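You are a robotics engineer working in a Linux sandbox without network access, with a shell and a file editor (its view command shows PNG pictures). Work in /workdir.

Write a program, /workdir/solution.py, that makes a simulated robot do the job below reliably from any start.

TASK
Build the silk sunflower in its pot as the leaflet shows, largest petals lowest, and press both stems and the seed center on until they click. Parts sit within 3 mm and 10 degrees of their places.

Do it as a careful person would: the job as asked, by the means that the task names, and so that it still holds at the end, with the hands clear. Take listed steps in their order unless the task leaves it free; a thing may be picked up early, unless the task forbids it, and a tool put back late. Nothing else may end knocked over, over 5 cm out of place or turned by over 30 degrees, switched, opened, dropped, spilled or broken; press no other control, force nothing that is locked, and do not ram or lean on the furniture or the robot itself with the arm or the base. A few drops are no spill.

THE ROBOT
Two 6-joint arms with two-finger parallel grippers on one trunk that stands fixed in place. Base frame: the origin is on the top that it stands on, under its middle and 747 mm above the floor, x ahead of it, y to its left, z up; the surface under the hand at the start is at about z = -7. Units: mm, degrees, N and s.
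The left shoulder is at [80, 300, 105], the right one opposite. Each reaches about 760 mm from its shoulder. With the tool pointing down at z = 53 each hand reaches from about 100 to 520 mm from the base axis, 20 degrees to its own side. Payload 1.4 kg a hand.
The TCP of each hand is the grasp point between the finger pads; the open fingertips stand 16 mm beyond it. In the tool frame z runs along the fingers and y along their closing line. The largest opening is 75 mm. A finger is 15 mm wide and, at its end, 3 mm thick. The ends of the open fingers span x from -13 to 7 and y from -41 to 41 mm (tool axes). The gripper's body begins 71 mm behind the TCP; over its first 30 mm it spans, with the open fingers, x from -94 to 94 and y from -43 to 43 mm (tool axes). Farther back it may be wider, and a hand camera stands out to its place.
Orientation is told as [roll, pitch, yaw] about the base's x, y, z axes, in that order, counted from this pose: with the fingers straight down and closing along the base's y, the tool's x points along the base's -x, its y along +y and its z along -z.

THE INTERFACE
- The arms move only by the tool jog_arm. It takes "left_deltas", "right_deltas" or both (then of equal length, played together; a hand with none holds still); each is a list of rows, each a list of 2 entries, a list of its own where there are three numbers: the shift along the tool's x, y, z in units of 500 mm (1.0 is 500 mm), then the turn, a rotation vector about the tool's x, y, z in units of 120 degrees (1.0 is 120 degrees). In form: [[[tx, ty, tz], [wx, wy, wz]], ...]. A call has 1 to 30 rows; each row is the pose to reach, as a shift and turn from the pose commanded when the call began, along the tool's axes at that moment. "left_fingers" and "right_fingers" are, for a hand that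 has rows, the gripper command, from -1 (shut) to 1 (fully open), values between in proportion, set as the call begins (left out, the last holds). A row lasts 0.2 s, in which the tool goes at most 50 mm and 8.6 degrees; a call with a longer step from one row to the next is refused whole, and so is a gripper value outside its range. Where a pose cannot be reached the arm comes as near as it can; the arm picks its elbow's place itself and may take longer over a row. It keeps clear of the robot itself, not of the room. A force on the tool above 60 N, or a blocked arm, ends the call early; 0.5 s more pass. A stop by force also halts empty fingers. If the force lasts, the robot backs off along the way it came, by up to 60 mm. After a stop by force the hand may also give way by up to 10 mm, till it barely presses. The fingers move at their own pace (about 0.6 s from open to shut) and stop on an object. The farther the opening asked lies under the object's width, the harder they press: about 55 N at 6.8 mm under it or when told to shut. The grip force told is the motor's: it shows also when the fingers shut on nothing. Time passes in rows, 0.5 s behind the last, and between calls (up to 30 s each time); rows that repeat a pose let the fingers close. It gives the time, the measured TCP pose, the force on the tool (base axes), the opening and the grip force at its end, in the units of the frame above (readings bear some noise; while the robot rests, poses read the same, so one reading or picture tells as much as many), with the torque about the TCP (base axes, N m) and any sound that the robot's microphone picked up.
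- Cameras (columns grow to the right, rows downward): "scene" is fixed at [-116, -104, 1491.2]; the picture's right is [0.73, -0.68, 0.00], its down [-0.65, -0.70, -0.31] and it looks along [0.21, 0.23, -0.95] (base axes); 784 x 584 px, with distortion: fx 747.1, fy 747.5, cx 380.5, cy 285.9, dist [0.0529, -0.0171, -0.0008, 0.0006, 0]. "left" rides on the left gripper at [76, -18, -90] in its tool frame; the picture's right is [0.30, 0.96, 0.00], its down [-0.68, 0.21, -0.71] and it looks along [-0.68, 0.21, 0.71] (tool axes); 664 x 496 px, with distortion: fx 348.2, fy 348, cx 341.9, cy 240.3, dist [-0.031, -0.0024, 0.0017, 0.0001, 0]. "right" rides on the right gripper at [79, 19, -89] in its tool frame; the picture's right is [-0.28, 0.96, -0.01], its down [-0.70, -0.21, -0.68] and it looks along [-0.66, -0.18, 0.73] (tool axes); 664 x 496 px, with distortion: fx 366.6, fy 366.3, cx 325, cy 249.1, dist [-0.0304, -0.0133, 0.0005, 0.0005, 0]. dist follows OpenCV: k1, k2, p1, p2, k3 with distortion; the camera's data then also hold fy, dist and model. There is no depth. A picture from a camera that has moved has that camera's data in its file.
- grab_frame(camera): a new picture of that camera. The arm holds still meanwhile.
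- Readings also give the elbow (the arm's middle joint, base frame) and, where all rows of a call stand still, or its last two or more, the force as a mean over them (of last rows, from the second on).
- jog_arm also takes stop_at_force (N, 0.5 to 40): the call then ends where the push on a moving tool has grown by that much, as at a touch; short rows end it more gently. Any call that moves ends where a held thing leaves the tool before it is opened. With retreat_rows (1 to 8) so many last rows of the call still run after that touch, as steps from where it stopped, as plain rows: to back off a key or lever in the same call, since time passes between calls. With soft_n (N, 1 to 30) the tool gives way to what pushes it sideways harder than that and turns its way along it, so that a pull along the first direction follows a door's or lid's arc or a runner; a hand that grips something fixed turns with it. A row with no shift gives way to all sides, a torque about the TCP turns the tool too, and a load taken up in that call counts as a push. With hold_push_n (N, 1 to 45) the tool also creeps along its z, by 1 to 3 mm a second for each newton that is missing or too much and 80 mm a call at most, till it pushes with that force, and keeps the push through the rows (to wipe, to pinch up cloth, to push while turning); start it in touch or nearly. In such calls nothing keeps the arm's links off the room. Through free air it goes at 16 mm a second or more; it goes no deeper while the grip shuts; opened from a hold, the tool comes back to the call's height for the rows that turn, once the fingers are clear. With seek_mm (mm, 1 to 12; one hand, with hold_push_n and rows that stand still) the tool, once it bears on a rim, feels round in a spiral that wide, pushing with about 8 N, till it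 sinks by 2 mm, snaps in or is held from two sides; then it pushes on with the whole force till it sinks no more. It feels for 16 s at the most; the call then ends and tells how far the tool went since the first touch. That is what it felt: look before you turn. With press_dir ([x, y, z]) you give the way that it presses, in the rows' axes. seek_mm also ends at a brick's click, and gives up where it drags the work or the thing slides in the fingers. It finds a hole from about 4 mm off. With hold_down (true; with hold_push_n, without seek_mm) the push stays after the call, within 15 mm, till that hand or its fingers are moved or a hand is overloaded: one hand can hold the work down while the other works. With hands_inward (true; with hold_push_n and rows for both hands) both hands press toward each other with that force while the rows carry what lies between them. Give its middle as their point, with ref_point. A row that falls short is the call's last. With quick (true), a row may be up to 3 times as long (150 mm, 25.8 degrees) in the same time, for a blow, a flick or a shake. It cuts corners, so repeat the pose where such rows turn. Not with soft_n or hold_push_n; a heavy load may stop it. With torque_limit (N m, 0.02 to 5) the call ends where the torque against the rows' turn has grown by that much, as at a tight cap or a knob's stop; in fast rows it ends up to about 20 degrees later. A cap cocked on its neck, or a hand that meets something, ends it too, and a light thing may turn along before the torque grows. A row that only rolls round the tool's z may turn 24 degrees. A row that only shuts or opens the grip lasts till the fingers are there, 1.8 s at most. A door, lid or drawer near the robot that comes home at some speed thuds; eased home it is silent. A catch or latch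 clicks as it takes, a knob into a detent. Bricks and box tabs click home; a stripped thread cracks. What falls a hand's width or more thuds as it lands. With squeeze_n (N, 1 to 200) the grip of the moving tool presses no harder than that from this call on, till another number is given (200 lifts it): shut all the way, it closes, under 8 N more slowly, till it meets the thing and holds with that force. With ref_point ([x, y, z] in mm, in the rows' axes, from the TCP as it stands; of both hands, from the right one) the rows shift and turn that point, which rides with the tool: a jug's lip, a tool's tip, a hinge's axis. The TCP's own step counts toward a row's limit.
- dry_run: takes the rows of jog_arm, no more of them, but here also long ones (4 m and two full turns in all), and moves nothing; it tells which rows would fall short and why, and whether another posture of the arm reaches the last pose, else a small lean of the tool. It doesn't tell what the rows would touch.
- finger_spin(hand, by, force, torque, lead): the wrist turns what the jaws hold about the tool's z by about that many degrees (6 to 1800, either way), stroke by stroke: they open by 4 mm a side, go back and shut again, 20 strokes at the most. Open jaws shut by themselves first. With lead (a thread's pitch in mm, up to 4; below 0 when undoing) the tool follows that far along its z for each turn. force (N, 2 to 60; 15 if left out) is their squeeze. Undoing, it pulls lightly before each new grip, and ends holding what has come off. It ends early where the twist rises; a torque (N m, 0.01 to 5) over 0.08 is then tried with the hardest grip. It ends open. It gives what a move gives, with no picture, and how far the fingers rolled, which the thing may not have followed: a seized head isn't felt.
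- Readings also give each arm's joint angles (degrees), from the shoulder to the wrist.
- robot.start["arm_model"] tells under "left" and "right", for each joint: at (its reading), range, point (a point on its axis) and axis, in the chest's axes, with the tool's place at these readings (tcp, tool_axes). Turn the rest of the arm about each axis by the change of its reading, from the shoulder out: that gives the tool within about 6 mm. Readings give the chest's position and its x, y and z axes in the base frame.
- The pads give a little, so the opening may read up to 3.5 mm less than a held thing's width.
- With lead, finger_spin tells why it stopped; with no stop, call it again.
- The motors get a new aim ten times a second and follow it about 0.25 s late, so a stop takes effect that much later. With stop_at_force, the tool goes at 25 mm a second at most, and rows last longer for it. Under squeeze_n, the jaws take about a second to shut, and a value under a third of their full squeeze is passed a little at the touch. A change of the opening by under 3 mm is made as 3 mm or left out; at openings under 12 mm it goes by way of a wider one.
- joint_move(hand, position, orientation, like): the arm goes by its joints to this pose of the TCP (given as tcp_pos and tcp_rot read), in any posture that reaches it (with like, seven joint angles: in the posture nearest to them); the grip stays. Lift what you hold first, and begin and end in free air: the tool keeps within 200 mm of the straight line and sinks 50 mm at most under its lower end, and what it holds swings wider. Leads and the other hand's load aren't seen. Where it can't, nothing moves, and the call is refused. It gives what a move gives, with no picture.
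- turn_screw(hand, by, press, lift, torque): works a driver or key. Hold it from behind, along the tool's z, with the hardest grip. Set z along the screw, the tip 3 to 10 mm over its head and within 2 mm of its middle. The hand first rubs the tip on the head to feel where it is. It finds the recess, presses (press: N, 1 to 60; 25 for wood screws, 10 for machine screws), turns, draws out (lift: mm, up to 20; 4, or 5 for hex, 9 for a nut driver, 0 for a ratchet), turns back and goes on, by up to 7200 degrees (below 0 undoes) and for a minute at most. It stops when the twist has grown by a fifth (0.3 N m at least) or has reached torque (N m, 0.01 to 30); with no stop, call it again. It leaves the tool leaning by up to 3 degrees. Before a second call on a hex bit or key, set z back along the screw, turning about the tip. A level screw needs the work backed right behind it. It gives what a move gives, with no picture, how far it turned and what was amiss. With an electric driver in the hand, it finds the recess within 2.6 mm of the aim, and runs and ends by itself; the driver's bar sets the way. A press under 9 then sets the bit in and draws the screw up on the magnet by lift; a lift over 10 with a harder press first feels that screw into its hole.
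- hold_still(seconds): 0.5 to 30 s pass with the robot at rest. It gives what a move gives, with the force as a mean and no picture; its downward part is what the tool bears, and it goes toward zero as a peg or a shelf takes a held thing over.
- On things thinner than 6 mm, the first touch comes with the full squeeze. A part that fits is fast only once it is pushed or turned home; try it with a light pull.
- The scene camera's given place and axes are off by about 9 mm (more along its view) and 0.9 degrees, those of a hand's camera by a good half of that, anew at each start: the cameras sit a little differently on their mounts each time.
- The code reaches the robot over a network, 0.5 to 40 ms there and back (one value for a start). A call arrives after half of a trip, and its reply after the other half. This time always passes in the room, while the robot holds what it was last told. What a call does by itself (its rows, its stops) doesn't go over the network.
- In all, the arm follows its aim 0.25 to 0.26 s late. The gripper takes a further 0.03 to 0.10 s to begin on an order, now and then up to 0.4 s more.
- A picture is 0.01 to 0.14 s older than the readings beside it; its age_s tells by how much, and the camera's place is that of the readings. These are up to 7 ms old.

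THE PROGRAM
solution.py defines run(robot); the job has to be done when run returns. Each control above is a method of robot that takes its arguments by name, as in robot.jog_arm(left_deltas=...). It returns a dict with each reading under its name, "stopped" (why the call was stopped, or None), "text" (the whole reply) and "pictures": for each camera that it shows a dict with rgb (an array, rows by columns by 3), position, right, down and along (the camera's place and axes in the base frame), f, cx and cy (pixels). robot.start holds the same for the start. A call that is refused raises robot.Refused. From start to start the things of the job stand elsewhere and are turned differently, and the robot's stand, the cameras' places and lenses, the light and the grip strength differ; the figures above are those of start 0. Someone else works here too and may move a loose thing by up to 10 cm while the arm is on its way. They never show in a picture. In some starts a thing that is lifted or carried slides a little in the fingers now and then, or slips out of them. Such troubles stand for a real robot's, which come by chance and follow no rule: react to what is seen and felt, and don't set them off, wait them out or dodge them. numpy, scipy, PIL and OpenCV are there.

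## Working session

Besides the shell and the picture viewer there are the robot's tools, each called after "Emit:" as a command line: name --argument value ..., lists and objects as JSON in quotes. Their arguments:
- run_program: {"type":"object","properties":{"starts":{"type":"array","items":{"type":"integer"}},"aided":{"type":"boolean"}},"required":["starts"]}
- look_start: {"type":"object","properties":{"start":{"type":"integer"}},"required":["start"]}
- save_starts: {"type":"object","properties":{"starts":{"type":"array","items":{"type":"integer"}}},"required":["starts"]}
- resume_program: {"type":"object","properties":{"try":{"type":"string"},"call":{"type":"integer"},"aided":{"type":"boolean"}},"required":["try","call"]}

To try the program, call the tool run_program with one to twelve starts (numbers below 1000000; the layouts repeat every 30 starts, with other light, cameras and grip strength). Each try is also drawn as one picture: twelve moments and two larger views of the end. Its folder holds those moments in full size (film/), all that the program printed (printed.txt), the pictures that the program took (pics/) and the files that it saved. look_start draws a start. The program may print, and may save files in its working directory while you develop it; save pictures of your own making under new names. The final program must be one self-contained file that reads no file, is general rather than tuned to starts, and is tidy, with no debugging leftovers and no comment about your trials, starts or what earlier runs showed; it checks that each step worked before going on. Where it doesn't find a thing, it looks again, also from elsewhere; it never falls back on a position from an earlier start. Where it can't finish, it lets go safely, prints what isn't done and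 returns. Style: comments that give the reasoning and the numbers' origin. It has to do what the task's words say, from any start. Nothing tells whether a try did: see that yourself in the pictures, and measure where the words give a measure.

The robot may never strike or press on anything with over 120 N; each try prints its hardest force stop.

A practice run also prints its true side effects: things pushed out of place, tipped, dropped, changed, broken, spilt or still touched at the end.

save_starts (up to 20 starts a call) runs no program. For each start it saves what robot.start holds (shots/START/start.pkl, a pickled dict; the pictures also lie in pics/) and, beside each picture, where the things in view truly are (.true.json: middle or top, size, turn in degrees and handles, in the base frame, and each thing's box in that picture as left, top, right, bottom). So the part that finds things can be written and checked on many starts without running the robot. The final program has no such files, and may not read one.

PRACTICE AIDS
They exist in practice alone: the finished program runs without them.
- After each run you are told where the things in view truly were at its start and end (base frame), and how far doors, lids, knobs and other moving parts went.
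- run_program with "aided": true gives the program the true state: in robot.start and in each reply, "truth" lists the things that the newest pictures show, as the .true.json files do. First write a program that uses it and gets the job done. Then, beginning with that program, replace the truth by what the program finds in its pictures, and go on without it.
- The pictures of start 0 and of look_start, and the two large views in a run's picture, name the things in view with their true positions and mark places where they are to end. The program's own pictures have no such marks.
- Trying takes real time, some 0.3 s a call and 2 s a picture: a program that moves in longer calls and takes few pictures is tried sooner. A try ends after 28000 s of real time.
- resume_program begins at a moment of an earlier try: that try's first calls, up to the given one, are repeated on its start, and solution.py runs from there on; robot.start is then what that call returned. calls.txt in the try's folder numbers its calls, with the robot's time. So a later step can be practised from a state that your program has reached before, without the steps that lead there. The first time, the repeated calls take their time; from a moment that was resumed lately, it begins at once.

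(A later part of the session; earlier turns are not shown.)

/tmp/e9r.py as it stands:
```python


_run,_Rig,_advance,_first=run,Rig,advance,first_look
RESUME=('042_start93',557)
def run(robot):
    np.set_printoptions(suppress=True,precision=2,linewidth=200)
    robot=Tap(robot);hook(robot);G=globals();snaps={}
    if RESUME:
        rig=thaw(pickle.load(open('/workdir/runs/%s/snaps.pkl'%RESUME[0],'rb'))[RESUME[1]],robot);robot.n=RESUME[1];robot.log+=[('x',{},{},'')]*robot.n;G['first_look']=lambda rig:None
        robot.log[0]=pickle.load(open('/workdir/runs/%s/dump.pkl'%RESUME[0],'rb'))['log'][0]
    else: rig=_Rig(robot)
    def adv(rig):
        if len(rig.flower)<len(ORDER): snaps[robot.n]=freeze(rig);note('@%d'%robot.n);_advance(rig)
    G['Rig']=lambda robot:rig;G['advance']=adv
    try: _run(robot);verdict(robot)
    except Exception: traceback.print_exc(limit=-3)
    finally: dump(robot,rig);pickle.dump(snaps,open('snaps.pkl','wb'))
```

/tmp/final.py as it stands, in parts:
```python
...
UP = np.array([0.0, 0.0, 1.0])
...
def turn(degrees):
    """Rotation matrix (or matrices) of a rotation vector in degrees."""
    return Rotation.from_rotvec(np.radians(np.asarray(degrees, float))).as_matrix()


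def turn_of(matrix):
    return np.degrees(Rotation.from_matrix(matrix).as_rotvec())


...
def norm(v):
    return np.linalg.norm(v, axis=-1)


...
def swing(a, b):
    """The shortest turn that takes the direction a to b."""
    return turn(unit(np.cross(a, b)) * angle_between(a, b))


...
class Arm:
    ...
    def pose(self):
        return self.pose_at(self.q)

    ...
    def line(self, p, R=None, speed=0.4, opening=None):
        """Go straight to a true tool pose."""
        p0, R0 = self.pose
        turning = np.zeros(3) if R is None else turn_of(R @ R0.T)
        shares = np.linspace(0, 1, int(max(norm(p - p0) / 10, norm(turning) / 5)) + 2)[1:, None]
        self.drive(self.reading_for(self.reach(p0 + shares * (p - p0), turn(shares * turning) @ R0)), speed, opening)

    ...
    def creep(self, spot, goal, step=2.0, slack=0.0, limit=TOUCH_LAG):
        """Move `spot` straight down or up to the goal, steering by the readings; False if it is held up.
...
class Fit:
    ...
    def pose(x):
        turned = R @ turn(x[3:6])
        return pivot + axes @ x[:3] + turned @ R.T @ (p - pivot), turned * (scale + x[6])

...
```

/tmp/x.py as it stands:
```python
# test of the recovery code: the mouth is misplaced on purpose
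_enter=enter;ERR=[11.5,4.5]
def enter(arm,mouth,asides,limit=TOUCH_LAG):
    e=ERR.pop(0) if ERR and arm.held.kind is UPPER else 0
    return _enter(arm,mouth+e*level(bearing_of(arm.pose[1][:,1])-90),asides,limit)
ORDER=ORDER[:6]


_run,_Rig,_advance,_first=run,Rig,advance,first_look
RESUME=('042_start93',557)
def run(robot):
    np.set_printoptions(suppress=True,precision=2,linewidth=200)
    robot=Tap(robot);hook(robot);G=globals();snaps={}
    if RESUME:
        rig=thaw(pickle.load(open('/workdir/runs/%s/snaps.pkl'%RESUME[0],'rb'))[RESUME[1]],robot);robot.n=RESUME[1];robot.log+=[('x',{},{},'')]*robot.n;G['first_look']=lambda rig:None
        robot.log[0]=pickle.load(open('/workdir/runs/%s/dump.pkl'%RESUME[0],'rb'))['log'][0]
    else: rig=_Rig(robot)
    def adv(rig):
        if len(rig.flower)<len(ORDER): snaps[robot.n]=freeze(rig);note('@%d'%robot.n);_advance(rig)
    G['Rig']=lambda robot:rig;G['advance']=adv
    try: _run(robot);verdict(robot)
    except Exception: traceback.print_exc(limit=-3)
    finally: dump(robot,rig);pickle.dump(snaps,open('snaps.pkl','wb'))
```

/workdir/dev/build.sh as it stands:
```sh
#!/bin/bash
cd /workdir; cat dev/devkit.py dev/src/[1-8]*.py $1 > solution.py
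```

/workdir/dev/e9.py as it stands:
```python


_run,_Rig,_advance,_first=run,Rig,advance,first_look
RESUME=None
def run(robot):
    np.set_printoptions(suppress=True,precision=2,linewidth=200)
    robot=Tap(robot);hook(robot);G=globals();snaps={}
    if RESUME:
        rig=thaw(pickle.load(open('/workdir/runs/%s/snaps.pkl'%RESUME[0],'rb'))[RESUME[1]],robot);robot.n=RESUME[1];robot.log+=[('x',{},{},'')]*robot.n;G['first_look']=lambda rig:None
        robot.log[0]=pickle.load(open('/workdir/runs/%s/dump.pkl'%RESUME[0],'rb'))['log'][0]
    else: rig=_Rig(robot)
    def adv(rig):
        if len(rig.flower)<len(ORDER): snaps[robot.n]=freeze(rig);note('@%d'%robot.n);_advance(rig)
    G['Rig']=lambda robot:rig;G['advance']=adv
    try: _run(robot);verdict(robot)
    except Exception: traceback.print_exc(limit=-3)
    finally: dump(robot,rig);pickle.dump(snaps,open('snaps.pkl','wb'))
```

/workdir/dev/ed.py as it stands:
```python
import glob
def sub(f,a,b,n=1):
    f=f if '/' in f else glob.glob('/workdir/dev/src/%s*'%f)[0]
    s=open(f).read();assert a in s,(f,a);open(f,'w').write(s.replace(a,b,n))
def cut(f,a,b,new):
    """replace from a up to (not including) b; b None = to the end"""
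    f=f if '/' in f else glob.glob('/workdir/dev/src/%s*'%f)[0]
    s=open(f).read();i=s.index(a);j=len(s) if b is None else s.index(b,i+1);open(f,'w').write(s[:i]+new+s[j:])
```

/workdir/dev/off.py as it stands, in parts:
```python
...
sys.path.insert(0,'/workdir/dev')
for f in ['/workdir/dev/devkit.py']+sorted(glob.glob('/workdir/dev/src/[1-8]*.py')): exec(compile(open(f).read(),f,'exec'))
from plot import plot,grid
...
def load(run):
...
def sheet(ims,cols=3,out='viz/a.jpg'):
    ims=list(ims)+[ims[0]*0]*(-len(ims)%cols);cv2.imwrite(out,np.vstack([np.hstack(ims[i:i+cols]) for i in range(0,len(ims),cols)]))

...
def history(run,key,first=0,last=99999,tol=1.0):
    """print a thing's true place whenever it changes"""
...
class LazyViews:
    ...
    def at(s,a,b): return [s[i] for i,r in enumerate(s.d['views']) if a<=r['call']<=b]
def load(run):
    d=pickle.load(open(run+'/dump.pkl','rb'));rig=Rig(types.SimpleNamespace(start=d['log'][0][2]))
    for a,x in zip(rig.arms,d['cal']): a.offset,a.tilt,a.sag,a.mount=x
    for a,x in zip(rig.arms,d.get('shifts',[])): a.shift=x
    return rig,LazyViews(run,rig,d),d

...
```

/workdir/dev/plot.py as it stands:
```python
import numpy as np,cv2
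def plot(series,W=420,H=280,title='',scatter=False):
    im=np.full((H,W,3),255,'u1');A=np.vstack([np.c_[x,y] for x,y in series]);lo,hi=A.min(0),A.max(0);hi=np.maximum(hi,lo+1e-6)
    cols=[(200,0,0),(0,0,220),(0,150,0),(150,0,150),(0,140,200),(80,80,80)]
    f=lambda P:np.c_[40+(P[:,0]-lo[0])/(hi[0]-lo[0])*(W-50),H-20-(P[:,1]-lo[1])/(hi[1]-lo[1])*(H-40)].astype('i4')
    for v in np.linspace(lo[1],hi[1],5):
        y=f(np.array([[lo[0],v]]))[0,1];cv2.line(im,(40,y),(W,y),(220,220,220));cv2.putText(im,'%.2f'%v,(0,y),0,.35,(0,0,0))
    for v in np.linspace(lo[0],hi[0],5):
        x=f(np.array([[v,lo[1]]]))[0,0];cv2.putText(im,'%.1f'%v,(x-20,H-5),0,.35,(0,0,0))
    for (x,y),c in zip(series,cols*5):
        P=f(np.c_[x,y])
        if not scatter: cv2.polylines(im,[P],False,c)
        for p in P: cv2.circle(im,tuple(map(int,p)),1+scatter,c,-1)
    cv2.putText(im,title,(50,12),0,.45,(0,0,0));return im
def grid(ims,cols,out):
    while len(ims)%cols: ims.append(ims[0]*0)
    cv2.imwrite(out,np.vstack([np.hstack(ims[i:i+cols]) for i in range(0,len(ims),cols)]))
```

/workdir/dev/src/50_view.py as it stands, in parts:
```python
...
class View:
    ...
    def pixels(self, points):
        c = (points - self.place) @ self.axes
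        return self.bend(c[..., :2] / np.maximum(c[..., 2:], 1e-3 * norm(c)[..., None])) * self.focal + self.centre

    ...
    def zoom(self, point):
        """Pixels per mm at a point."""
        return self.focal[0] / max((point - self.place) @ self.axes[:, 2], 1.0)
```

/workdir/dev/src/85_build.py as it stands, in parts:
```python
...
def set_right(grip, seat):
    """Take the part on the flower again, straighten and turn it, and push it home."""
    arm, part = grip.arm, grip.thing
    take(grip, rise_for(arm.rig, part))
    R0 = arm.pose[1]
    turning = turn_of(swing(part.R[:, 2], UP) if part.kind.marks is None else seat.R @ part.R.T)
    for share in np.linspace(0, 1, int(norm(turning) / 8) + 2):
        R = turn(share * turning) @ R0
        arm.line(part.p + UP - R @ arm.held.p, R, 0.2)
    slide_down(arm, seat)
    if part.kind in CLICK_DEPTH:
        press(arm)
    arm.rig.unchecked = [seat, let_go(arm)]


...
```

Emit:
run_program --starts '[113,114,115,116,117,118,119,120,121,122]' --aided true

```text
start 113: the program ran to its end; ended at 1142 s after 863 calls; force stops 0; side effects: none; picture: runs/047_start113/film.png
truly, at the start (base frame, mm): weighted cream planter middle [302.0, 201.0, 28.0], turned 151.0 degrees; red bow collar middle [392.0, -179.0, 2.0], turned -123.0 degrees; silk leaf middle [284.0, -156.0, 2.0], turned 60.0 degrees; silk leaf middle [263.0, -53.0, 2.0], turned 153.0 degrees; green calyx middle [620.0, 427.0, -1.0], turned 42.0 degrees; large petal ring middle [236.0, 415.0, 1.0], turned -57.0 degrees; middle petal ring middle [27.0, 507.0, 1.0], turned 138.0 degrees; small petal ring middle [355.0, 691.0, 0.0], turned -170.0 degrees; long lower stem middle [185.0, 89.0, 47.0], turned -76.0 degrees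; thick upper stem middle [249.0, 103.0, 45.0], turned -127.0 degrees; brown seed center middle [403.0, 68.0, 5.0], turned 63.0 degrees; stem block middle [217.0, 96.0, 12.0], turned -77.0 degrees; leaflet middle [590.0, 30.0, 136.0], turned -93.0 degrees
truly, at the end (base frame, mm): weighted cream planter middle [316.0, 195.0, 28.0], turned 151.0 degrees; red bow collar middle [302.0, 186.0, 74.0], turned -60.0 degrees; silk leaf middle [297.0, 230.0, 102.0], turned 119.0 degrees; silk leaf middle [342.0, 166.0, 89.0], turned -49.0 degrees; large petal ring middle [316.0, 194.0, 148.0], turned -137.0 degrees; middle petal ring middle [317.0, 195.0, 161.0], turned -4.0 degrees; small petal ring middle [315.0, 195.0, 181.0], turned 120.0 degrees; brown seed center middle [316.0, 195.0, 197.0], turned -10.0 degrees
The sunflower is built; all three clicks were heard.
TRUE BOW 46/17/0 LEA 75/40/4/179 LEA 62/39/0/11 CAL 123/0/0 LAR 121/1/0 MID 134/1/1 SMA 155/1/0 LOW 53/0/0 SEE 171/0/0 cpu 85 mem 327

start 114: the program ran to its end; ended at 1167 s after 965 calls; force stops 0; side effects: none; picture: runs/047_start114/film.png
truly, at the start (base frame, mm): weighted cream planter middle [263.0, -206.0, 26.0], turned 26.0 degrees; red bow collar middle [187.0, -576.0, 0.0], turned -45.0 degrees; silk leaf middle [283.0, -429.0, 0.0], turned -25.0 degrees; silk leaf middle [434.0, -478.0, 0.0], turned -98.0 degrees; green calyx middle [492.0, -87.0, -4.0], turned 72.0 degrees; large petal ring middle [325.0, 8.0, -3.0], turned -100.0 degrees; middle petal ring middle [573.0, 84.0, -2.0], turned -95.0 degrees; small petal ring middle [64.0, -132.0, -3.0], turned 38.0 degrees; long lower stem middle [306.0, -308.0, 47.0], turned 26.0 degrees; thick upper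 stem middle [375.0, -308.0, 45.0], turned 127.0 degrees; brown seed center middle [366.0, -658.0, 2.0], turned -9.0 degrees; stem block middle [340.0, -308.0, 10.0], turned -90.0 degrees
truly, at the end (base frame, mm): weighted cream planter middle [263.0, -206.0, 26.0], turned 26.0 degrees; silk leaf middle [252.0, -165.0, 91.0], turned 105.0 degrees; silk leaf middle [268.0, -247.0, 104.0], turned -83.0 degrees; large petal ring middle [263.0, -206.0, 152.0], turned -114.0 degrees; middle petal ring middle [263.0, -206.0, 167.0], turned -127.0 degrees; small petal ring middle [263.0, -206.0, 187.0], turned 30.0 degrees; brown seed center middle [263.0, -206.0, 205.0], turned 68.0 degrees
Setting the small petal ring down elsewhere, for a better grip.
The calyx has slid in the fingers.
Setting the middle petal ring down elsewhere, for a better grip.
The small petal ring has slid in the fingers.
The sunflower is built; all three clicks were heard.
TRUE LEA 62/42/0/105 LEA 75/41/4/-83 LAR 121/0/0 MID 136/0/2 SMA 155/0/2 SEE 172/0/2 cpu 87 mem 287

start 115: the program ran to its end; ended at 1047 s after 845 calls; force stops 0; side effects: none; picture: runs/047_start115/film.png
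truly, at the start (base frame, mm): weighted cream planter middle [322.0, 280.0, 27.0], turned -157.0 degrees; red bow collar middle [116.0, -129.0, 1.0], turned -158.0 degrees; silk leaf middle [237.0, 52.0, 1.0], turned 39.0 degrees; silk leaf middle [286.0, -67.0, 1.0], turned 3.0 degrees; green calyx middle [534.0, 495.0, -2.0], turned -62.0 degrees; large petal ring middle [272.0, 492.0, -1.0], turned -60.0 degrees; middle petal ring middle [29.0, 588.0, 0.0], turned -177.0 degrees; small petal ring middle [405.0, 796.0, -1.0], turned 49.0 degrees; long lower stem middle [366.0, 164.0, 47.0], turned 134.0 degrees; thick upper stem middle [433.0, 162.0, 45.0], turned 135.0 degrees; brown seed center middle [405.0, -149.0, 4.0], turned 22.0 degrees; stem block middle [399.0, 163.0, 11.0], turned -92.0 degrees; leaflet middle [601.0, 104.0, 137.0], turned -90.0 degrees
truly, at the end (base frame, mm): weighted cream planter middle [323.0, 280.0, 27.0], turned -157.0 degrees; red bow collar middle [316.0, 265.0, 74.0], turned -27.0 degrees; silk leaf middle [287.0, 297.0, 102.0], turned 154.0 degrees; silk leaf middle [361.0, 268.0, 89.0], turned -18.0 degrees; large petal ring middle [323.0, 280.0, 148.0], turned -107.0 degrees; middle petal ring middle [323.0, 280.0, 162.0], turned 76.0 degrees; small petal ring middle [323.0, 280.0, 182.0], turned -18.0 degrees; brown seed center middle [323.0, 280.0, 199.0], turned 66.0 degrees
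The sunflower is built; all three clicks were heard.
TRUE BOW 47/17/0 LEA 75/40/4/-179 LEA 62/40/0/9 CAL 124/0/0 LAR 121/0/0 MID 135/0/0 SMA 155/0/0 LOW 53/0/0 UPP 131/0/0 SEE 172/0/0 cpu 83 mem 327

start 116: the program ran to its end; ended at 1198 s after 891 calls; force stops 0; side effects: none; picture: runs/047_start116/film.png
truly, at the start (base frame, mm): weighted cream planter middle [118.0, -110.0, 29.0], turned 142.0 degrees; red bow collar middle [162.0, -391.0, 3.0], turned 172.0 degrees; silk leaf middle [257.0, -522.0, 3.0], turned 170.0 degrees; silk leaf middle [314.0, -281.0, 3.0], turned 106.0 degrees; green calyx middle [561.0, 19.0, 0.0], turned 47.0 degrees; large petal ring middle [343.0, 156.0, 1.0], turned -90.0 degrees; middle petal ring middle [522.0, 333.0, 2.0], turned -17.0 degrees; small petal ring middle [121.0, 20.0, 1.0], turned 6.0 degrees; long lower stem middle [236.0, -144.0, 49.0], turned 23.0 degrees; thick upper stem middle [302.0, -136.0, 46.0], turned 57.0 degrees; brown seed center middle [379.0, -406.0, 6.0], turned 23.0 degrees; leaflet middle [585.0, -279.0, 125.0], turned -77.0 degrees; stem block middle [269.0, -140.0, 13.0], turned -83.0 degrees
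truly, at the end (base frame, mm): silk leaf middle [138.0, -153.0, 91.0], turned -70.0 degrees; silk leaf middle [117.0, -76.0, 104.0], turned 101.0 degrees; large petal ring middle [125.0, -115.0, 150.0], turned -153.0 degrees; middle petal ring middle [124.0, -116.0, 163.0], turned -107.0 degrees; small petal ring middle [125.0, -115.0, 184.0], turned 26.0 degrees; thick upper stem middle [125.0, -115.0, 160.0], turned 97.0 degrees; brown seed center middle [125.0, -115.0, 200.0], turned 116.0 degrees
The calyx has slid in the fingers.
The sunflower is built; all three clicks were heard.
Traceback (most recent call last):
  File "solution.py", line 2503, in run
    try: _run(robot);verdict(robot)
                     ~~~~~~~^^^^^^^
  File "solution.py", line 91, in verdict
    T=robot.grab_frame(camera='scene')['truth'];pot=[t for t in T if 'planter' in t['name']][0];s=pot['size'][0]/100;c=np.array(pot['centre']);bow=[t['yaw'] for t in T if 'bow' in t['name']]+[0]
                                                    ~~~~~~~~~~~~~~~~~~~~~~~~~~~~~~~~~~~~~~~~^^^
IndexError: list index out of range

start 117: the program ran to its end; ended at 2405 s after 1191 calls; force stops 0; side effects: none; picture: runs/047_start117/film.png
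truly, at the start (base frame, mm): weighted cream planter middle [147.0, -41.0, 32.0], turned 80.0 degrees; red bow collar middle [255.0, -504.0, 6.0], turned -43.0 degrees; silk leaf middle [287.0, 43.0, 6.0], turned 163.0 degrees; silk leaf middle [217.0, -240.0, 6.0], turned -57.0 degrees; green calyx middle [610.0, 110.0, 3.0], turned -77.0 degrees; large petal ring middle [272.0, 172.0, 4.0], turned -100.0 degrees; middle petal ring middle [87.0, 516.0, 5.0], turned -1.0 degrees; small petal ring middle [487.0, 226.0, 4.0], turned 34.0 degrees; long lower stem middle [251.0, -155.0, 51.0], turned 178.0 degrees; thick upper stem middle [317.0, -157.0, 49.0], turned -33.0 degrees; brown seed center middle [109.0, -165.0, 9.0], turned 1.0 degrees; leaflet middle [558.0, -258.0, 123.0], turned -89.0 degrees; stem block middle [284.0, -156.0, 16.0], turned -92.0 degrees
truly, at the end (base frame, mm): weighted cream planter middle [147.0, -41.0, 32.0], turned 80.0 degrees; red bow collar middle [161.0, -34.0, 78.0], turned 118.0 degrees; silk leaf middle [124.0, -9.0, 92.0], turned 127.0 degrees; silk leaf middle [166.0, -76.0, 106.0], turned -62.0 degrees; green calyx middle [148.0, -41.0, 155.0], turned -128.0 degrees; large petal ring middle [248.0, -15.0, 15.0], turned -138.0 degrees; middle petal ring middle [87.0, 516.0, 5.0], turned -1.0 degrees; small petal ring middle [487.0, 226.0, 4.0], turned 34.0 degrees; thick upper stem middle [147.0, -41.0, 160.0], turned 4.0 degrees; brown seed center middle [331.0, -270.0, 9.0], turned -23.0 degrees
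Trouble: no way to take the seed center.
Trouble: no way to take the seed center.
Setting the seed center down elsewhere, for a better grip.
   [617] ['heard: thud', 'stopped in row 16 (left hand): the held thing left the tool; the commanded pose is now the measured one']
Trouble: the left arm fell short (stopped in row 16 (left hand): the held thing left the tool; the commanded pose is now the measured one).
The large petal ring has slipped out of the fingers.
Trouble: the large petal ring is not where it was.
Trouble: the large petal ring is not where it was.
Giving up: not found: large petal ring.
Not done: the large petal ring is not on; the middle petal ring is not on; the small petal ring is not on; the seed center is not on.
TRUE BOW 47/16/0 LEA 61/39/0/9 LEA 76/40/3/-180 CAL 126/1/0 LAR -17/104/2 MID -28/560/0 SMA -29/432/0 UPP 131/0/0 SEE -23/294/0 cpu 422 mem 309

start 118: the program ran to its end; ended at 1170 s after 925 calls; force stops 0; side effects: none; picture: runs/047_start118/film.png
truly, at the start (base frame, mm): weighted cream planter middle [293.0, 108.0, 32.0], turned -71.0 degrees; red bow collar middle [393.0, -160.0, 6.0], turned 33.0 degrees; silk leaf middle [361.0, -349.0, 6.0], turned -152.0 degrees; silk leaf middle [137.0, -53.0, 6.0], turned -84.0 degrees; green calyx middle [491.0, 270.0, 2.0], turned 4.0 degrees; large petal ring middle [332.0, 289.0, 3.0], turned -112.0 degrees; middle petal ring middle [632.0, 301.0, 4.0], turned 83.0 degrees; small petal ring middle [425.0, 612.0, 3.0], turned 31.0 degrees; thick upper stem middle [407.0, -4.0, 50.0], turned -3.0 degrees; brown seed center middle [260.0, -149.0, 8.0], turned 44.0 degrees; leaflet middle [591.0, -119.0, 132.0], turned -84.0 degrees; stem block middle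 [373.0, -5.0, 15.0], turned -89.0 degrees
truly, at the end (base frame, mm): weighted cream planter middle [312.0, 103.0, 32.0], turned -71.0 degrees; red bow collar middle [306.0, 87.0, 81.0], turned -21.0 degrees; silk leaf middle [352.0, 95.0, 97.0], turned -11.0 degrees; large petal ring middle [313.0, 102.0, 158.0], turned -151.0 degrees; middle petal ring middle [312.0, 103.0, 173.0], turned 45.0 degrees; small petal ring middle [311.0, 103.0, 192.0], turned -48.0 degrees; brown seed center middle [311.0, 103.0, 210.0], turned 75.0 degrees
The sunflower is built; all three clicks were heard.
TRUE BOW 47/17/0 LEA 76/42/3/-177 LEA 62/41/0/10 CAL 123/0/0 LAR 121/1/0 MID 136/0/1 SMA 154/1/0 LOW 53/0/0 SEE 171/1/0 cpu 93 mem 289

start 119: the program ran to its end; ended at 1144 s after 938 calls; force stops 0; side effects: none; picture: runs/047_start119/film.png
truly, at the start (base frame, mm): weighted cream planter middle [334.0, 105.0, 26.0], turned 7.0 degrees; red bow collar middle [395.0, -128.0, 0.0], turned 79.0 degrees; silk leaf middle [155.0, 6.0, 0.0], turned -118.0 degrees; silk leaf middle [174.0, -228.0, 0.0], turned -66.0 degrees; green calyx middle [582.0, 227.0, -4.0], turned 61.0 degrees; large petal ring middle [406.0, 319.0, -2.0], turned -103.0 degrees; middle petal ring middle [133.0, 467.0, -1.0], turned 97.0 degrees; small petal ring middle [403.0, 576.0, -2.0], turned 21.0 degrees; long lower stem middle [328.0, -5.0, 47.0], turned 116.0 degrees; thick upper stem middle [394.0, 10.0, 44.0], turned 167.0 degrees; brown seed center middle [251.0, -183.0, 3.0], turned -121.0 degrees; leaflet middle [576.0, -134.0, 121.0], turned -92.0 degrees; stem block middle [361.0, 2.0, 10.0], turned -77.0 degrees
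truly, at the end (base frame, mm): weighted cream planter middle [342.0, 100.0, 26.0], turned 7.0 degrees; red bow collar middle [339.0, 116.0, 74.0], turned -171.0 degrees; silk leaf middle [301.0, 96.0, 90.0], turned -174.0 degrees; silk leaf middle [383.0, 100.0, 103.0], turned -1.0 degrees; large petal ring middle [342.0, 100.0, 150.0], turned -138.0 degrees; middle petal ring middle [342.0, 100.0, 164.0], turned 69.0 degrees; small petal ring middle [342.0, 100.0, 184.0], turned -58.0 degrees; brown seed center middle [342.0, 100.0, 202.0], turned -92.0 degrees
The leaf is turned by 13 degrees.
The sunflower is built; all three clicks were heard.
TRUE BOW 47/16/0 LEA 63/41/0/-3 LEA 75/41/4/170 CAL 125/0/0 LAR 122/0/0 MID 135/0/1 SMA 155/0/0 LOW 53/0/0 UPP 132/0/0 SEE 173/0/0 cpu 87 mem 322

start 120: the program ran to its end; ended at 1141 s after 899 calls; force stops 0; side effects: none; picture: runs/047_start120/film.png
truly, at the start (base frame, mm): weighted cream planter middle [311.0, 184.0, 25.0], turned 102.0 degrees; red bow collar middle [172.0, 135.0, 0.0], turned 174.0 degrees; silk leaf middle [395.0, 7.0, 0.0], turned 168.0 degrees; silk leaf middle [254.0, -167.0, 0.0], turned 46.0 degrees; green calyx middle [607.0, 273.0, -3.0], turned -117.0 degrees; large petal ring middle [272.0, 389.0, -2.0], turned -112.0 degrees; middle petal ring middle [49.0, 658.0, -1.0], turned -124.0 degrees; small petal ring middle [460.0, 552.0, -3.0], turned 92.0 degrees; long lower stem middle [281.0, 74.0, 45.0], turned -127.0 degrees; thick upper stem middle [345.0, 87.0, 42.0], turned 120.0 degrees; brown seed center middle [385.0, -263.0, 2.0], turned -175.0 degrees; stem block middle [313.0, 81.0, 9.0], turned -79.0 degrees; leaflet middle [601.0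, -70.0, 119.0], turned -81.0 degrees
truly, at the end (base frame, mm): weighted cream planter middle [325.0, 190.0, 25.0], turned 102.0 degrees; red bow collar middle [320.0, 175.0, 71.0], turned -20.0 degrees; silk leaf middle [289.0, 204.0, 99.0], turned 158.0 degrees; silk leaf middle [364.0, 184.0, 86.0], turned -8.0 degrees; large petal ring middle [327.0, 189.0, 144.0], turned 169.0 degrees; middle petal ring middle [326.0, 189.0, 157.0], turned 116.0 degrees; small petal ring middle [325.0, 190.0, 176.0], turned 39.0 degrees; thick upper stem middle [325.0, 190.0, 153.0], turned 123.0 degrees; brown seed center middle [325.0, 190.0, 192.0], turned -124.0 degrees
The middle petal ring has slid in the fingers.
   [887] ['heard: snap', 'stopped in row 10 (right hand): the arm was blocked; the commanded pose is now the measured one']
The sunflower is built; all three clicks were heard.
TRUE BOW 47/16/0 LEA 76/39/3/178 LEA 63/39/0/12 LAR 123/2/0 MID 136/1/1 SMA 156/0/0 UPP 132/0/0 SEE 172/0/0 cpu 86 mem 348

start 121: the program ran to its end; ended at 1187 s after 888 calls; force stops 0; side effects: none; picture: runs/047_start121/film.png
truly, at the start (base frame, mm): weighted cream planter middle [143.0, -56.0, 25.0], turned -31.0 degrees; red bow collar middle [328.0, 44.0, -1.0], turned -39.0 degrees; silk leaf middle [335.0, -237.0, -1.0], turned 169.0 degrees; silk leaf middle [286.0, -465.0, -1.0], turned -6.0 degrees; green calyx middle [466.0, 204.0, -5.0], turned -40.0 degrees; large petal ring middle [261.0, 241.0, -4.0], turned -120.0 degrees; middle petal ring middle [508.0, 479.0, -3.0], turned 178.0 degrees; small petal ring middle [279.0, 490.0, -4.0], turned -23.0 degrees; long lower stem middle [301.0, -128.0, 46.0], turned 67.0 degrees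; thick upper stem middle [365.0, -156.0, 44.0], turned 63.0 degrees; brown seed center middle [392.0, -302.0, 1.0], turned -74.0 degrees; stem block middle [333.0, -142.0, 9.0], turned -113.0 degrees; leaflet middle [586.0, -197.0, 121.0], turned -96.0 degrees
truly, at the end (base frame, mm): weighted cream planter middle [144.0, -59.0, 26.0], turned -31.0 degrees; red bow collar middle [129.0, -67.0, 75.0], turned -64.0 degrees; silk leaf middle [170.0, -91.0, 90.0], turned -51.0 degrees; silk leaf middle [123.0, -22.0, 104.0], turned 120.0 degrees; large petal ring middle [146.0, -59.0, 152.0], turned -119.0 degrees; middle petal ring middle [144.0, -58.0, 167.0], turned 77.0 degrees; small petal ring middle [144.0, -59.0, 187.0], turned -144.0 degrees; thick upper stem middle [144.0, -59.0, 163.0], turned 103.0 degrees; brown seed center middle [144.0, -59.0, 206.0], turned -6.0 degrees
Trouble: the lower stem is not where it was.
   [880] ["right hand out of reach, approached as far as the arm can: row 1 (row 1: the arm can't take that pose from this posture; short by 0.0 mm and 3.0 degrees)"]
The sunflower is built; all three clicks were heard.
TRUE BOW 47/17/0 LEA 61/41/0/13 LEA 74/43/4/-176 LAR 120/2/0 MID 134/1/0 SMA 153/0/0 UPP 130/0/0 SEE 171/0/0 cpu 96 mem 330

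start 122: the program ran to its end; ended at 1214 s after 915 calls; force stops 0; side effects: none; picture: runs/047_start122/film.png
truly, at the start (base frame, mm): weighted cream planter middle [228.0, 43.0, 25.0], turned -175.0 degrees; red bow collar middle [251.0, -258.0, -2.0], turned 46.0 degrees; silk leaf middle [358.0, -356.0, -2.0], turned -13.0 degrees; silk leaf middle [403.0, -158.0, -2.0], turned -79.0 degrees; green calyx middle [600.0, 417.0, -5.0], turned -99.0 degrees; large petal ring middle [354.0, 253.0, -4.0], turned -85.0 degrees; middle petal ring middle [36.0, 129.0, -3.0], turned -54.0 degrees; small petal ring middle [263.0, 425.0, -5.0], turned 97.0 degrees; long lower stem middle [364.0, 48.0, 45.0], turned -121.0 degrees; thick upper stem middle [428.0, 24.0, 43.0], turned -17.0 degrees; brown seed center middle [98.0, -55.0, 1.0], turned -100.0 degrees; leaflet middle [561.0, -238.0, 113.0], turned -81.0 degrees; stem block middle [396.0, 36.0, 8.0], turned -110.0 degrees
truly, at the end (base frame, mm): weighted cream planter middle [228.0, 43.0, 25.0], turned -175.0 degrees; red bow collar middle [222.0, 27.0, 73.0], turned -22.0 degrees; silk leaf middle [190.0, 59.0, 102.0], turned 158.0 degrees; silk leaf middle [268.0, 34.0, 89.0], turned -13.0 degrees; large petal ring middle [227.0, 42.0, 150.0], turned -135.0 degrees; middle petal ring middle [229.0, 42.0, 163.0], turned 63.0 degrees; small petal ring middle [228.0, 43.0, 184.0], turned 6.0 degrees; thick upper stem middle [228.0, 43.0, 160.0], turned -40.0 degrees; brown seed center middle [228.0, 43.0, 202.0], turned -171.0 degrees; stem block middle [395.0, 36.0, 8.0], turned -110.0 degrees
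The sunflower is built; all three clicks were heard.
TRUE BOW 47/17/0 LEA 75/41/4/-180 LEA 62/41/0/9 LAR 121/1/0 MID 134/1/1 SMA 154/0/0 LOW 52/0/0 UPP 131/0/0 SEE 172/0/0 cpu 93 mem 291
```

```bash
cd /workdir && grep -n "large petal ring left" -A75 runs/047_start117/notes.txt | cut -c1-210 | head -90
```

```text
231:large petal ring left score 6.9 lean 30 yaw 330
232-      fit#142 [602] shares [0.97] moved [-0.12  0.17 -0.05] turn [-0.  0.  0.] scale 0.980
233-      fit#143 [602] shares [0.97] moved [ 0.1   0.1  -0.34] turn [ 0.  0. -0.] scale 0.980
234-      fit#144 [614] shares [0.91] moved [0.51 0.11 0.96] turn [ 0.1  0.  -0. ] scale 0.977
235-      fit#145 [614] shares [0.97] moved [0.55 0.1  0.95] turn [ 1.   0.5 -0. ] scale 0.978
236-@614
237-      fit#146 [616] shares [0.9  0.91 0.89] moved [-0.26 -0.17 -0.17] turn [ 0.2  0.4 -0. ] scale 0.980
238-   [617] ['heard: thud', 'stopped in row 16 (left hand): the held thing left the tool; the commanded pose is now the measured one']
239-Trouble: the left arm fell short (stopped in row 16 (left hand): the held thing left the tool; the commanded pose is now the measured one).
240-   at 617
241-The large petal ring has slipped out of the fingers.
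242-@619
243-   spot v120 l seed (331,-271)0.99/1.0 middl(259,-6)0.75/0.9 stem (289,-154)0.70/0.3
244-      fit#147 [623] shares [0.45] moved [-10.79   0.72  -0.27] turn [-3.5  0.8  0. ] scale 0.980
245-      fit#148 [623] shares [0.39] moved [-10.49  -4.78  -8.66] turn [-5.6 -3.7 -0. ] scale 0.980
246-      fit#149 [623] shares [0.3] moved [-6.81 -1.88 -8.79] turn [-3.1  8.7  0. ] scale 0.980
247-      fit#150 [623] shares [0.38] moved [-10.46  -1.63  -8.82] turn [-4.8  3.8 -0. ] scale 0.980
248-      fit#151 [623] shares [0.42] moved [-10.69  -0.15  -2.47] turn [-3.8 10.3 -0. ] scale 0.980
249-      fit#152 [623] shares [0.28] moved [-2.68 -1.63  2.55] turn [ 0.4 -4.9 -0. ] scale 0.980
250-      fit#153 [625] shares [0.41] moved [-11.9   -6.7   -9.68] turn [ 4.7 -2.5 -0. ] scale 0.980
251-      fit#154 [625] shares [0.37] moved [ -3.6  -15.98  -6.58] turn [-6.1 -8.4 -0. ] scale 0.980
252-      fit#155 [625] shares [0.34] moved [ -6.59  -8.53 -14.06] turn [-11.3  -2.   -0. ] scale 0.980
253-      fit#156 [625] shares [0.35] moved [-11.97  -5.74  -8.73] turn [ 5. 13. -0.] scale 0.980
254-      fit#157 [625] shares [0.47] moved [-12.28  -6.28 -10.59] turn [ -0.5 -11.9   0. ] scale 0.980
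255-      fit#158 [625] shares [0.36] moved [  0.17 -17.41 -12.62] turn [-4.2 -5.7  0. ] scale 0.980
256-      fit#159 [627] shares [0.29] moved [ 3.42  8.35 10.06] turn [5. 4. 0.] scale 0.980
257-      fit#160 [627] shares [0.27] moved [-2.24 14.51  0.08] turn [-0.2 -3.   0. ] scale 0.980
258-      fit#161 [627] shares [0.32] moved [ 4.52  7.87 10.09] turn [ 2.1 -3.9 -0. ] scale 0.980
259-      fit#162 [627] shares [0.24] moved [-3.28  2.94  5.79] turn [-3.1 -2.  -0. ] scale 0.980
260-      fit#163 [627] shares [0.23] moved [10.5   2.36 13.32] turn [ 0.4 -4.9  0. ] scale 0.980
261-      fit#164 [627] shares [0.25] moved [-2.78  9.68  5.54] turn [6.3 4.1 0. ] scale 0.980
262-Trouble: the large petal ring is not where it was.
263-   at 627
264-@627
265-   spot v124 r small(486,226)1.00/1.0 large(249,-14)0.75/0.8
266-   spot v125 r middl(259,-11)0.74/0.9
267-      fit#165 [635] shares [0.36] moved [-6.03 -6.33  0.13] turn [ 0.6  7.2 -0. ] scale 0.980
268-      fit#166 [635] shares [0.34] moved [-7.41 -9.09  0.05] turn [-4.8 -0.3 -0. ] scale 0.980
269-      fit#167 [635] shares [0.28] moved [-15.25 -28.71   4.96] turn [-3.9 -0.4 -0. ] scale 0.980
270-      fit#168 [635] shares [0.4] moved [ -3.04 -12.17  -8.69] turn [  0.2 -12.1   0. ] scale 0.980
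271-      fit#169 [635] shares [0.55] moved [-11.31  -2.19 -11.25] turn [ 2.1  2.9 -0. ] scale 0.980
272-      fit#170 [635] shares [0.31] moved [ -9.58  -7.47 -13.02] turn [-3.3 -4.6 -0. ] scale 0.980
273-      fit#171 [637] shares [0.36] moved [-3.71  3.49 -0.26] turn [-4.2  2.  -0. ] scale 0.980
274-      fit#172 [637] shares [0.4] moved [-4.9   1.47 -8.85] turn [ 3.6 -8.4 -0. ] scale 0.980
275-      fit#173 [637] shares [0.4] moved [-5.73  1.67 -9.39] turn [-7.   0.5  0. ] scale 0.980
276-      fit#174 [637] shares [0.4] moved [-2.73  4.06 -4.47] turn [ 1.   3.6 -0. ] scale 0.980
277-      fit#175 [637] shares [0.3] moved [4.54 1.04 5.25] turn [-0.1 -2.9 -0. ] scale 0.980
278-      fit#176 [637] shares [0.29] moved [ -5.31   0.54 -16.07] turn [ 3.   0.5 -0. ] scale 0.980
279-      fit#177 [639] shares [0.24] moved [-0.49 11.36 10.82] turn [ 2.4  0.2 -0. ] scale 0.980
280-      fit#178 [639] shares [0.27] moved [ 1.01 10.85  8.27] turn [ 3.2 -4.7  0. ] scale 0.980
281-      fit#179 [639] shares [0.26] moved [ 1.2  10.44  9.92] turn [ 4.  -6.3  0. ] scale 0.980
282-      fit#180 [639] shares [0.28] moved [ 1.46  8.43 15.94] turn [ 2.3 -4.4  0. ] scale 0.980
283-      fit#181 [639] shares [0.24] moved [ 1.81  7.49 12.01] turn [ 0.7 -2.9 -0. ] scale 0.980
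284-      fit#182 [639] shares [0.24] moved [-2.09  9.8  10.83] turn [ 3.5 -7.1 -0. ] scale 0.980
285-Trouble: the large petal ring is not where it was.
286-   at 639
287-@639
288-   spot v129 r large(249,-14)0.77/0.9
289-   spot v130 r seed (331,-271)0.95/0.6 large(249,-14)0.79/0.8
290-   spot v131 S small(469,234)0.96/1.0 small(89,516)0.77/1.0 small(254,9)0.64/0.7
291-   spot v132 r seed (331,-269)0.61/0.3
292-   spot v133 r seed (331,-269)0.96/1.0 large(249,-14)0.77/0.9
293-   spot v134 S small(469,234)0.96/1.0 small(89,516)0.77/1.0 small(254,9)0.64/0.7
294-   spot v135 l 
295-   spot v136 r large(246,-14)0.75/0.8
296-   spot v137 S seed (314,-259)0.93/1.0 small(469,234)0.82/1.0 small(89,516)0.76/1.0 small(254,9)0.64/0.7
297-   spot v138 r small(486,224)0.94/1.0 small(271,4)0.63/0.6
298-   spot v139 l small(489,226)0.89/0.6 large(249,-14)0.76/0.8
299-   spot v140 S middl(71,524)0.97/1.0 seed (314,-259)0.96/1.0 small(254,9)0.64/0.7
300-   spot v141 r seed (331,-269)1.04/1.0
301-   spot v142 l middl(221,-29)0.80/0.8 seed (241,-146)0.79/0.5 small(274,-1)0.72/1.0
302-   spot v143 l seed (334,-274)1.01/1.0 stem (284,-154)0.94/0.5 middl(236,-24)0.81/0.8
303-   spot v144 l large(249,-16)0.78/0.9
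304-   spot v145 S middl(71,524)0.97/1.0 seed (314,-259)0.95/1.0 small(254,9)0.64/0.7
305-   spot v146 r 
306-   spot v147 r small(489,229)1.00/1.0 stem (281,-151)0.80/0.3 large(249,-14)0.79/0.8
```

```bash
cd /workdir && grep -v "fit#\|press\|spot" runs/047_start119/notes.txt | cut -c1-150 | head -40; cat > /tmp/b.py <<'E'
from off import *
history('runs/047_start119','bow',tol=1.5)
E
PYTHONPATH=$PYTHONPATH:dev python3 /tmp/b.py | tail -14 | cut -c1-110
```

```text
@72
lower stem left score 7.9 lean 15 yaw 310
@137
   entered (0, 0) [-0.2  0.3 -5.3] 158
   down [ 0.8 -0.3  0.6] [ 0.5 -0.4  9.3] clicks 0 181
   [185] ['heard: snap']
@188
lower stem: 0.0 mm high, 0 degrees askew, leans 1 192
The lower stem is on.
@192
bow left score 3.7 lean 30 yaw 279
@212
   entered (0, 0) [ 0.4  0.  -4.7] 228
   entered (0, 0) [ 0.4 -0.6 -4.9] 237
   down [ 0.4 -0.5  0.1] [0.5 0.4 1.9] clicks 1 253
@257
bow: 0.2 mm high, 0 degrees askew, leans 2 261
The bow is on.
@261
leaf right score 6.0 lean 35 yaw 71
@286
   entered (0, 0) [ 0.3  0.1 -6.6] 314
   entered (0, 0) [-0.  -0.4 -5.7] 325
   down [0.3 0.8 0.3] [-0.4 -1.4  3.1] clicks 1 345
@349
leaf: 1.5 mm high, 13 degrees askew, leans 5 353
The leaf is turned by 13 degrees.
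   down [0.1 0.9 0.1] [-0.7 -1.9  1.6] clicks 1 377
@380
leaf: 1.6 mm high, 5 degrees askew, leans 5 384
The leaf is on.
@384
leaf left score 3.3 lean 45 yaw 253
@409
   entered (0, 0) [-0.3  0.1 -5. ] 427
   entered (0, 0) [ 0.5 -0.  -4.7] 438
   down [ 1.9 -0.6  0.7] [ 2.8 -1.2  4.3] clicks 1 458
@462
leaf: 3.1 mm high, 1 degrees askew, leans 7 466
The leaf is on.
242 red bow collar [334.0, 121.0, 97.0] [89.0, 55.0, 16.0] 180.0 [89.0, 105.0]
243 red bow collar [334.0, 121.0, 93.0] [89.0, 55.0, 16.0] 180.0 [85.0, 101.0]
244 red bow collar [334.0, 121.0, 90.0] [89.0, 55.0, 16.0] 180.0 [82.0, 98.0]
245 red bow collar [334.0, 121.0, 87.0] [89.0, 55.0, 16.0] 180.0 [79.0, 94.0]
246 red bow collar [334.0, 121.0, 84.0] [89.0, 55.0, 16.0] 180.0 [76.0, 91.0]
247 red bow collar [334.0, 121.0, 81.0] [89.0, 55.0, 16.0] 180.0 [74.0, 89.0]
249 red bow collar [334.0, 121.0, 79.0] [89.0, 55.0, 16.0] 180.0 [71.0, 87.0]
251 red bow collar [334.0, 121.0, 77.0] [89.0, 55.0, 16.0] 180.0 [69.0, 85.0]
252 red bow collar [334.0, 121.0, 75.0] [89.0, 55.0, 16.0] 180.0 [67.0, 83.0]
338 red bow collar [334.0, 121.0, 75.0] [89.0, 55.0, 16.0] -180.0 [67.0, 82.0]
374 red bow collar [332.0, 122.0, 75.0] [89.0, 55.0, 16.0] -172.0 [66.0, 83.0]
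451 red bow collar [334.0, 120.0, 74.0] [89.0, 55.0, 16.0] -172.0 [66.0, 83.0]
777 red bow collar [336.0, 119.0, 74.0] [89.0, 55.0, 16.0] -172.0 [67.0, 82.0]
841 red bow collar [339.0, 117.0, 74.0] [89.0, 55.0, 16.0] -172.0 [67.0, 82.0]
```

```bash
cd /workdir && cat > /tmp/b.py <<'E'
from off import *
rig,V,d=load('runs/047_start117');ims=[]
c=np.array([248,-15,25.])
for v in V.at(620,639)[:8]:
    px=v.pixels(c);k=2.2/v.zoom(c);M=np.array([[-k,0,160+k*px[0]],[0,-k,160+k*px[1]]]);im=cv2.warpAffine(np.ascontiguousarray(v.rgb[...,::-1]),M,(320,320),flags=cv2.INTER_CUBIC);cv2.putText(im,'%d'%v.call,(2,12),0,.45,(0,0,255));ims.append(im)
sheet(ims,4)
history('runs/047_start117','large',610,640)
history('runs/047_start119','leaf',340,390,tol=2.5)
E
PYTHONPATH=$PYTHONPATH:dev python3 /tmp/b.py | tail -24 | cut -c1-110
```

```text
610 large petal ri [272.0, 172.0, 4.0] [144.0, 136.0, 18.0] -100.0 [-3.0, 12.0]
613 large petal ri [271.0, 166.0, 33.0] [144.0, 136.0, 18.0] -101.0 [7.0, 60.0]
615 large petal ri [204.0, 90.0, 167.0] [144.0, 136.0, 18.0] -137.0 [138.0, 196.0]
617 large petal ri [248.0, -15.0, 15.0] [144.0, 136.0, 18.0] -138.0 [-4.0, 34.0]
340 silk leaf [293.0, 97.0, 90.0] [105.0, 56.0, 16.0] -168.0 [82.0, 98.0]
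340 silk leaf [174.0, -228.0, 0.0] [105.0, 56.0, 16.0] -66.0 [-8.0, 8.0]
340 leaflet [576.0, -134.0, 121.0] [408.0, 187.0, 258.0] -92.0 [-8.0, 250.0]
348 silk leaf [293.0, 106.0, 88.0] [105.0, 56.0, 16.0] 178.0 [75.0, 100.0]
371 silk leaf [294.0, 111.0, 88.0] [105.0, 56.0, 16.0] 173.0 [77.0, 100.0]
371 silk leaf [174.0, -228.0, 0.0] [105.0, 56.0, 16.0] -66.0 [-8.0, 8.0]
373 silk leaf [293.0, 107.0, 89.0] [105.0, 56.0, 16.0] 179.0 [79.0, 99.0]
374 silk leaf [294.0, 102.0, 90.0] [105.0, 56.0, 16.0] -175.0 [82.0, 99.0]
374 silk leaf [174.0, -228.0, 0.0] [105.0, 56.0, 16.0] -66.0 [-8.0, 8.0]
379 silk leaf [294.0, 102.0, 87.0] [105.0, 56.0, 16.0] -175.0 [74.0, 100.0]
```

View /workdir/viz/a.jpg

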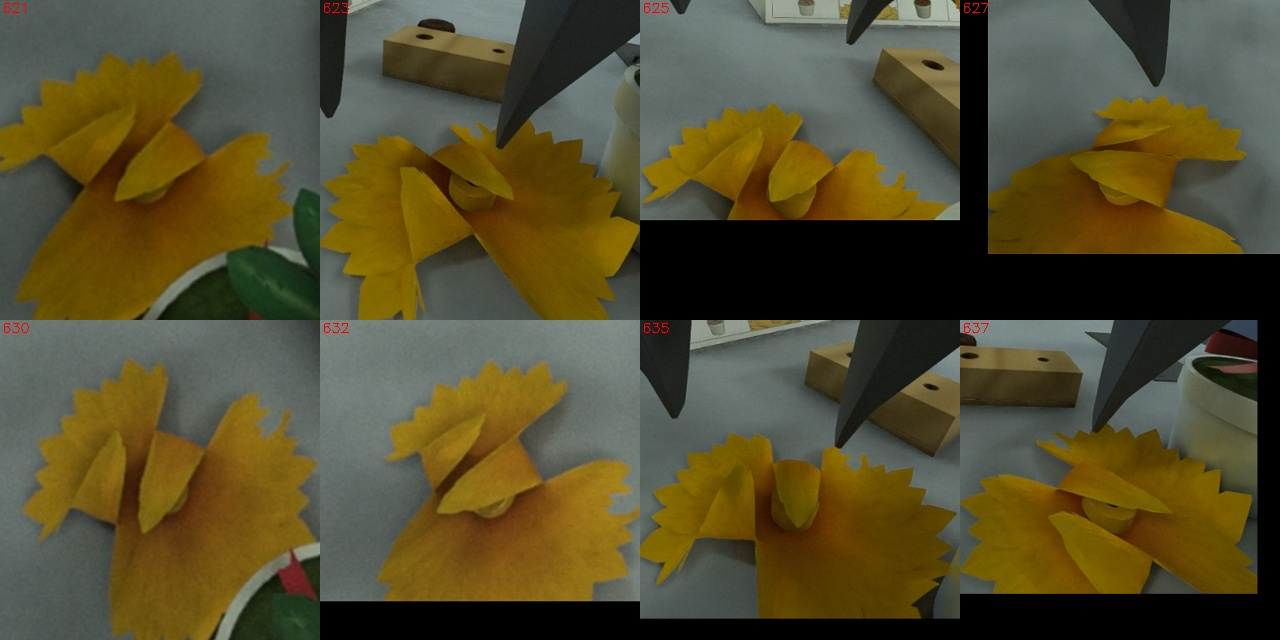

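```bash
cd /workdir && cat > /tmp/e.py <<'E'
from ed import *
sub('85','''    R0 = arm.pose[1]
    turning = turn_of(swing(part.R[:, 2], UP) if part.kind.marks is None else seat.R @ part.R.T)
    for share in np.linspace(0, 1, int(norm(turning) / 8) + 2):
        R = turn(share * turning) @ R0
        arm.line(part.p + UP - R @ arm.held.p, R, 0.2)
''','''    R0, place, turning = arm.pose[1], part.p + UP, turn_of(swing(part.R[:, 2], UP))
    if part.kind.marks is not None:  # lifted a little, or it would take the collar under it round too
        place, turning = part.p + 4 * UP, turn_of(seat.R @ part.R.T)
        arm.creep(arm.held.p, place, 2.0, 0.8)
    for share in np.linspace(0, 1, int(norm(turning) / 8) + 2):
        R = turn(share * turning) @ R0
        arm.line(place - R @ arm.held.p, R, 0.2)
''')
E
PYTHONPATH=$PYTHONPATH:dev python3 /tmp/e.py
python3 - <<'E'
s=open('/workdir/dev/devkit.py').read()
s=s.replace("pot=[t for t in T if 'planter' in t['name']][0];s=pot['size'][0]/100;c=np.array(pot['centre']);bow","pot=[t for t in T+robot.start['truth'] if 'planter' in t['name']][0];s=pot['size'][0]/100;c=np.array(pot['centre']);bow")
s=s.replace("bow=[t['yaw'] for t in T if 'bow' in t['name']]+[0]","bow=[t['yaw'] for e in robot.log[::-1] for t in e[2].get('truth') or [] if 'bow' in t['name']]+[0]")
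open('/workdir/dev/devkit.py','w').write(s)
E
sed "s/^RESUME=None/RESUME=('047_start119',349)/" dev/e9.py > /tmp/e9r.py; (echo "ORDER=ORDER[:5]"; cat /tmp/e9r.py) > /tmp/x.py; dev/build.sh /tmp/x.py
```

```text
(no output)
```

Emit:
resume_program --try "047_start119" --call 349 --aided true

```text
start 119: the program ran to its end; ended at 658 s after 139 calls; force stops 0; side effects: none; picture: runs/048_start119/film.png
truly, at the start (base frame, mm): weighted cream planter middle [334.0, 105.0, 26.0], turned 7.0 degrees; red bow collar middle [395.0, -128.0, 0.0], turned 79.0 degrees; silk leaf middle [155.0, 6.0, 0.0], turned -118.0 degrees; silk leaf middle [174.0, -228.0, 0.0], turned -66.0 degrees; green calyx middle [582.0, 227.0, -4.0], turned 61.0 degrees; large petal ring middle [406.0, 319.0, -2.0], turned -103.0 degrees; middle petal ring middle [133.0, 467.0, -1.0], turned 97.0 degrees; small petal ring middle [403.0, 576.0, -2.0], turned 21.0 degrees; long lower stem middle [328.0, -5.0, 47.0], turned 116.0 degrees; thick upper stem middle [394.0, 10.0, 44.0], turned 167.0 degrees; brown seed center middle [251.0, -183.0, 3.0], turned -121.0 degrees; leaflet middle [576.0, -134.0, 121.0], turned -92.0 degrees; stem block middle [361.0, 2.0, 10.0], turned -77.0 degrees
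truly, at the end (base frame, mm): weighted cream planter middle [336.0, 104.0, 26.0], turned 7.0 degrees; red bow collar middle [335.0, 120.0, 74.0], turned -173.0 degrees; silk leaf middle [296.0, 98.0, 88.0], turned -172.0 degrees; silk leaf middle [377.0, 105.0, 103.0], turned 2.0 degrees; green calyx middle [582.0, 227.0, -4.0], turned 61.0 degrees; large petal ring middle [406.0, 319.0, -2.0], turned -103.0 degrees; middle petal ring middle [133.0, 467.0, -1.0], turned 97.0 degrees; small petal ring middle [403.0, 576.0, -2.0], turned 21.0 degrees; long lower stem middle [336.0, 104.0, 80.0], turned 125.0 degrees; thick upper stem middle [394.0, 10.0, 44.0], turned 167.0 degrees; brown seed center middle [251.0, -183.0, 3.0], turned -121.0 degrees
The leaf is turned by 12 degrees.
The sunflower is built; all three clicks were heard.
TRUE BOW 47/16/0 LEA 61/40/5/1 LEA 75/41/8/175 CAL -29/275/0 LAR -27/226/0 MID -26/416/0 SMA -27/477/0 LOW 53/0/0 UPP 18/110/0 SEE -23/299/0 cpu 5 mem 139
```

```bash
cd /workdir && grep -v "fit#\|   press\|spot" runs/048_start119/notes.txt | cut -c1-150 | head -30
```

```text
@349
leaf: 1.7 mm high, 12 degrees askew, leans 5 353
The leaf is turned by 12 degrees.
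   down [0.1 1.2 0.8] [2.6 4.5 4.1] clicks 1 385
@388
leaf: 0.9 mm high, 3 degrees askew, leans 6 392
The leaf is on.
@392
leaf left score 3.3 lean 45 yaw 253
@418
   entered (0, 0) [ 0.2 -0.7 -4.7] 441
   entered (0, 0) [ 1.1 -0.6 -4.6] 456
   down [ 1.9 -0.9  0.8] [3.6 0.7 4.2] clicks 1 478
@482
leaf: 4.2 mm high, 2 degrees askew, leans 7 486
The leaf is on.
The sunflower is built; all three clicks were heard.
```

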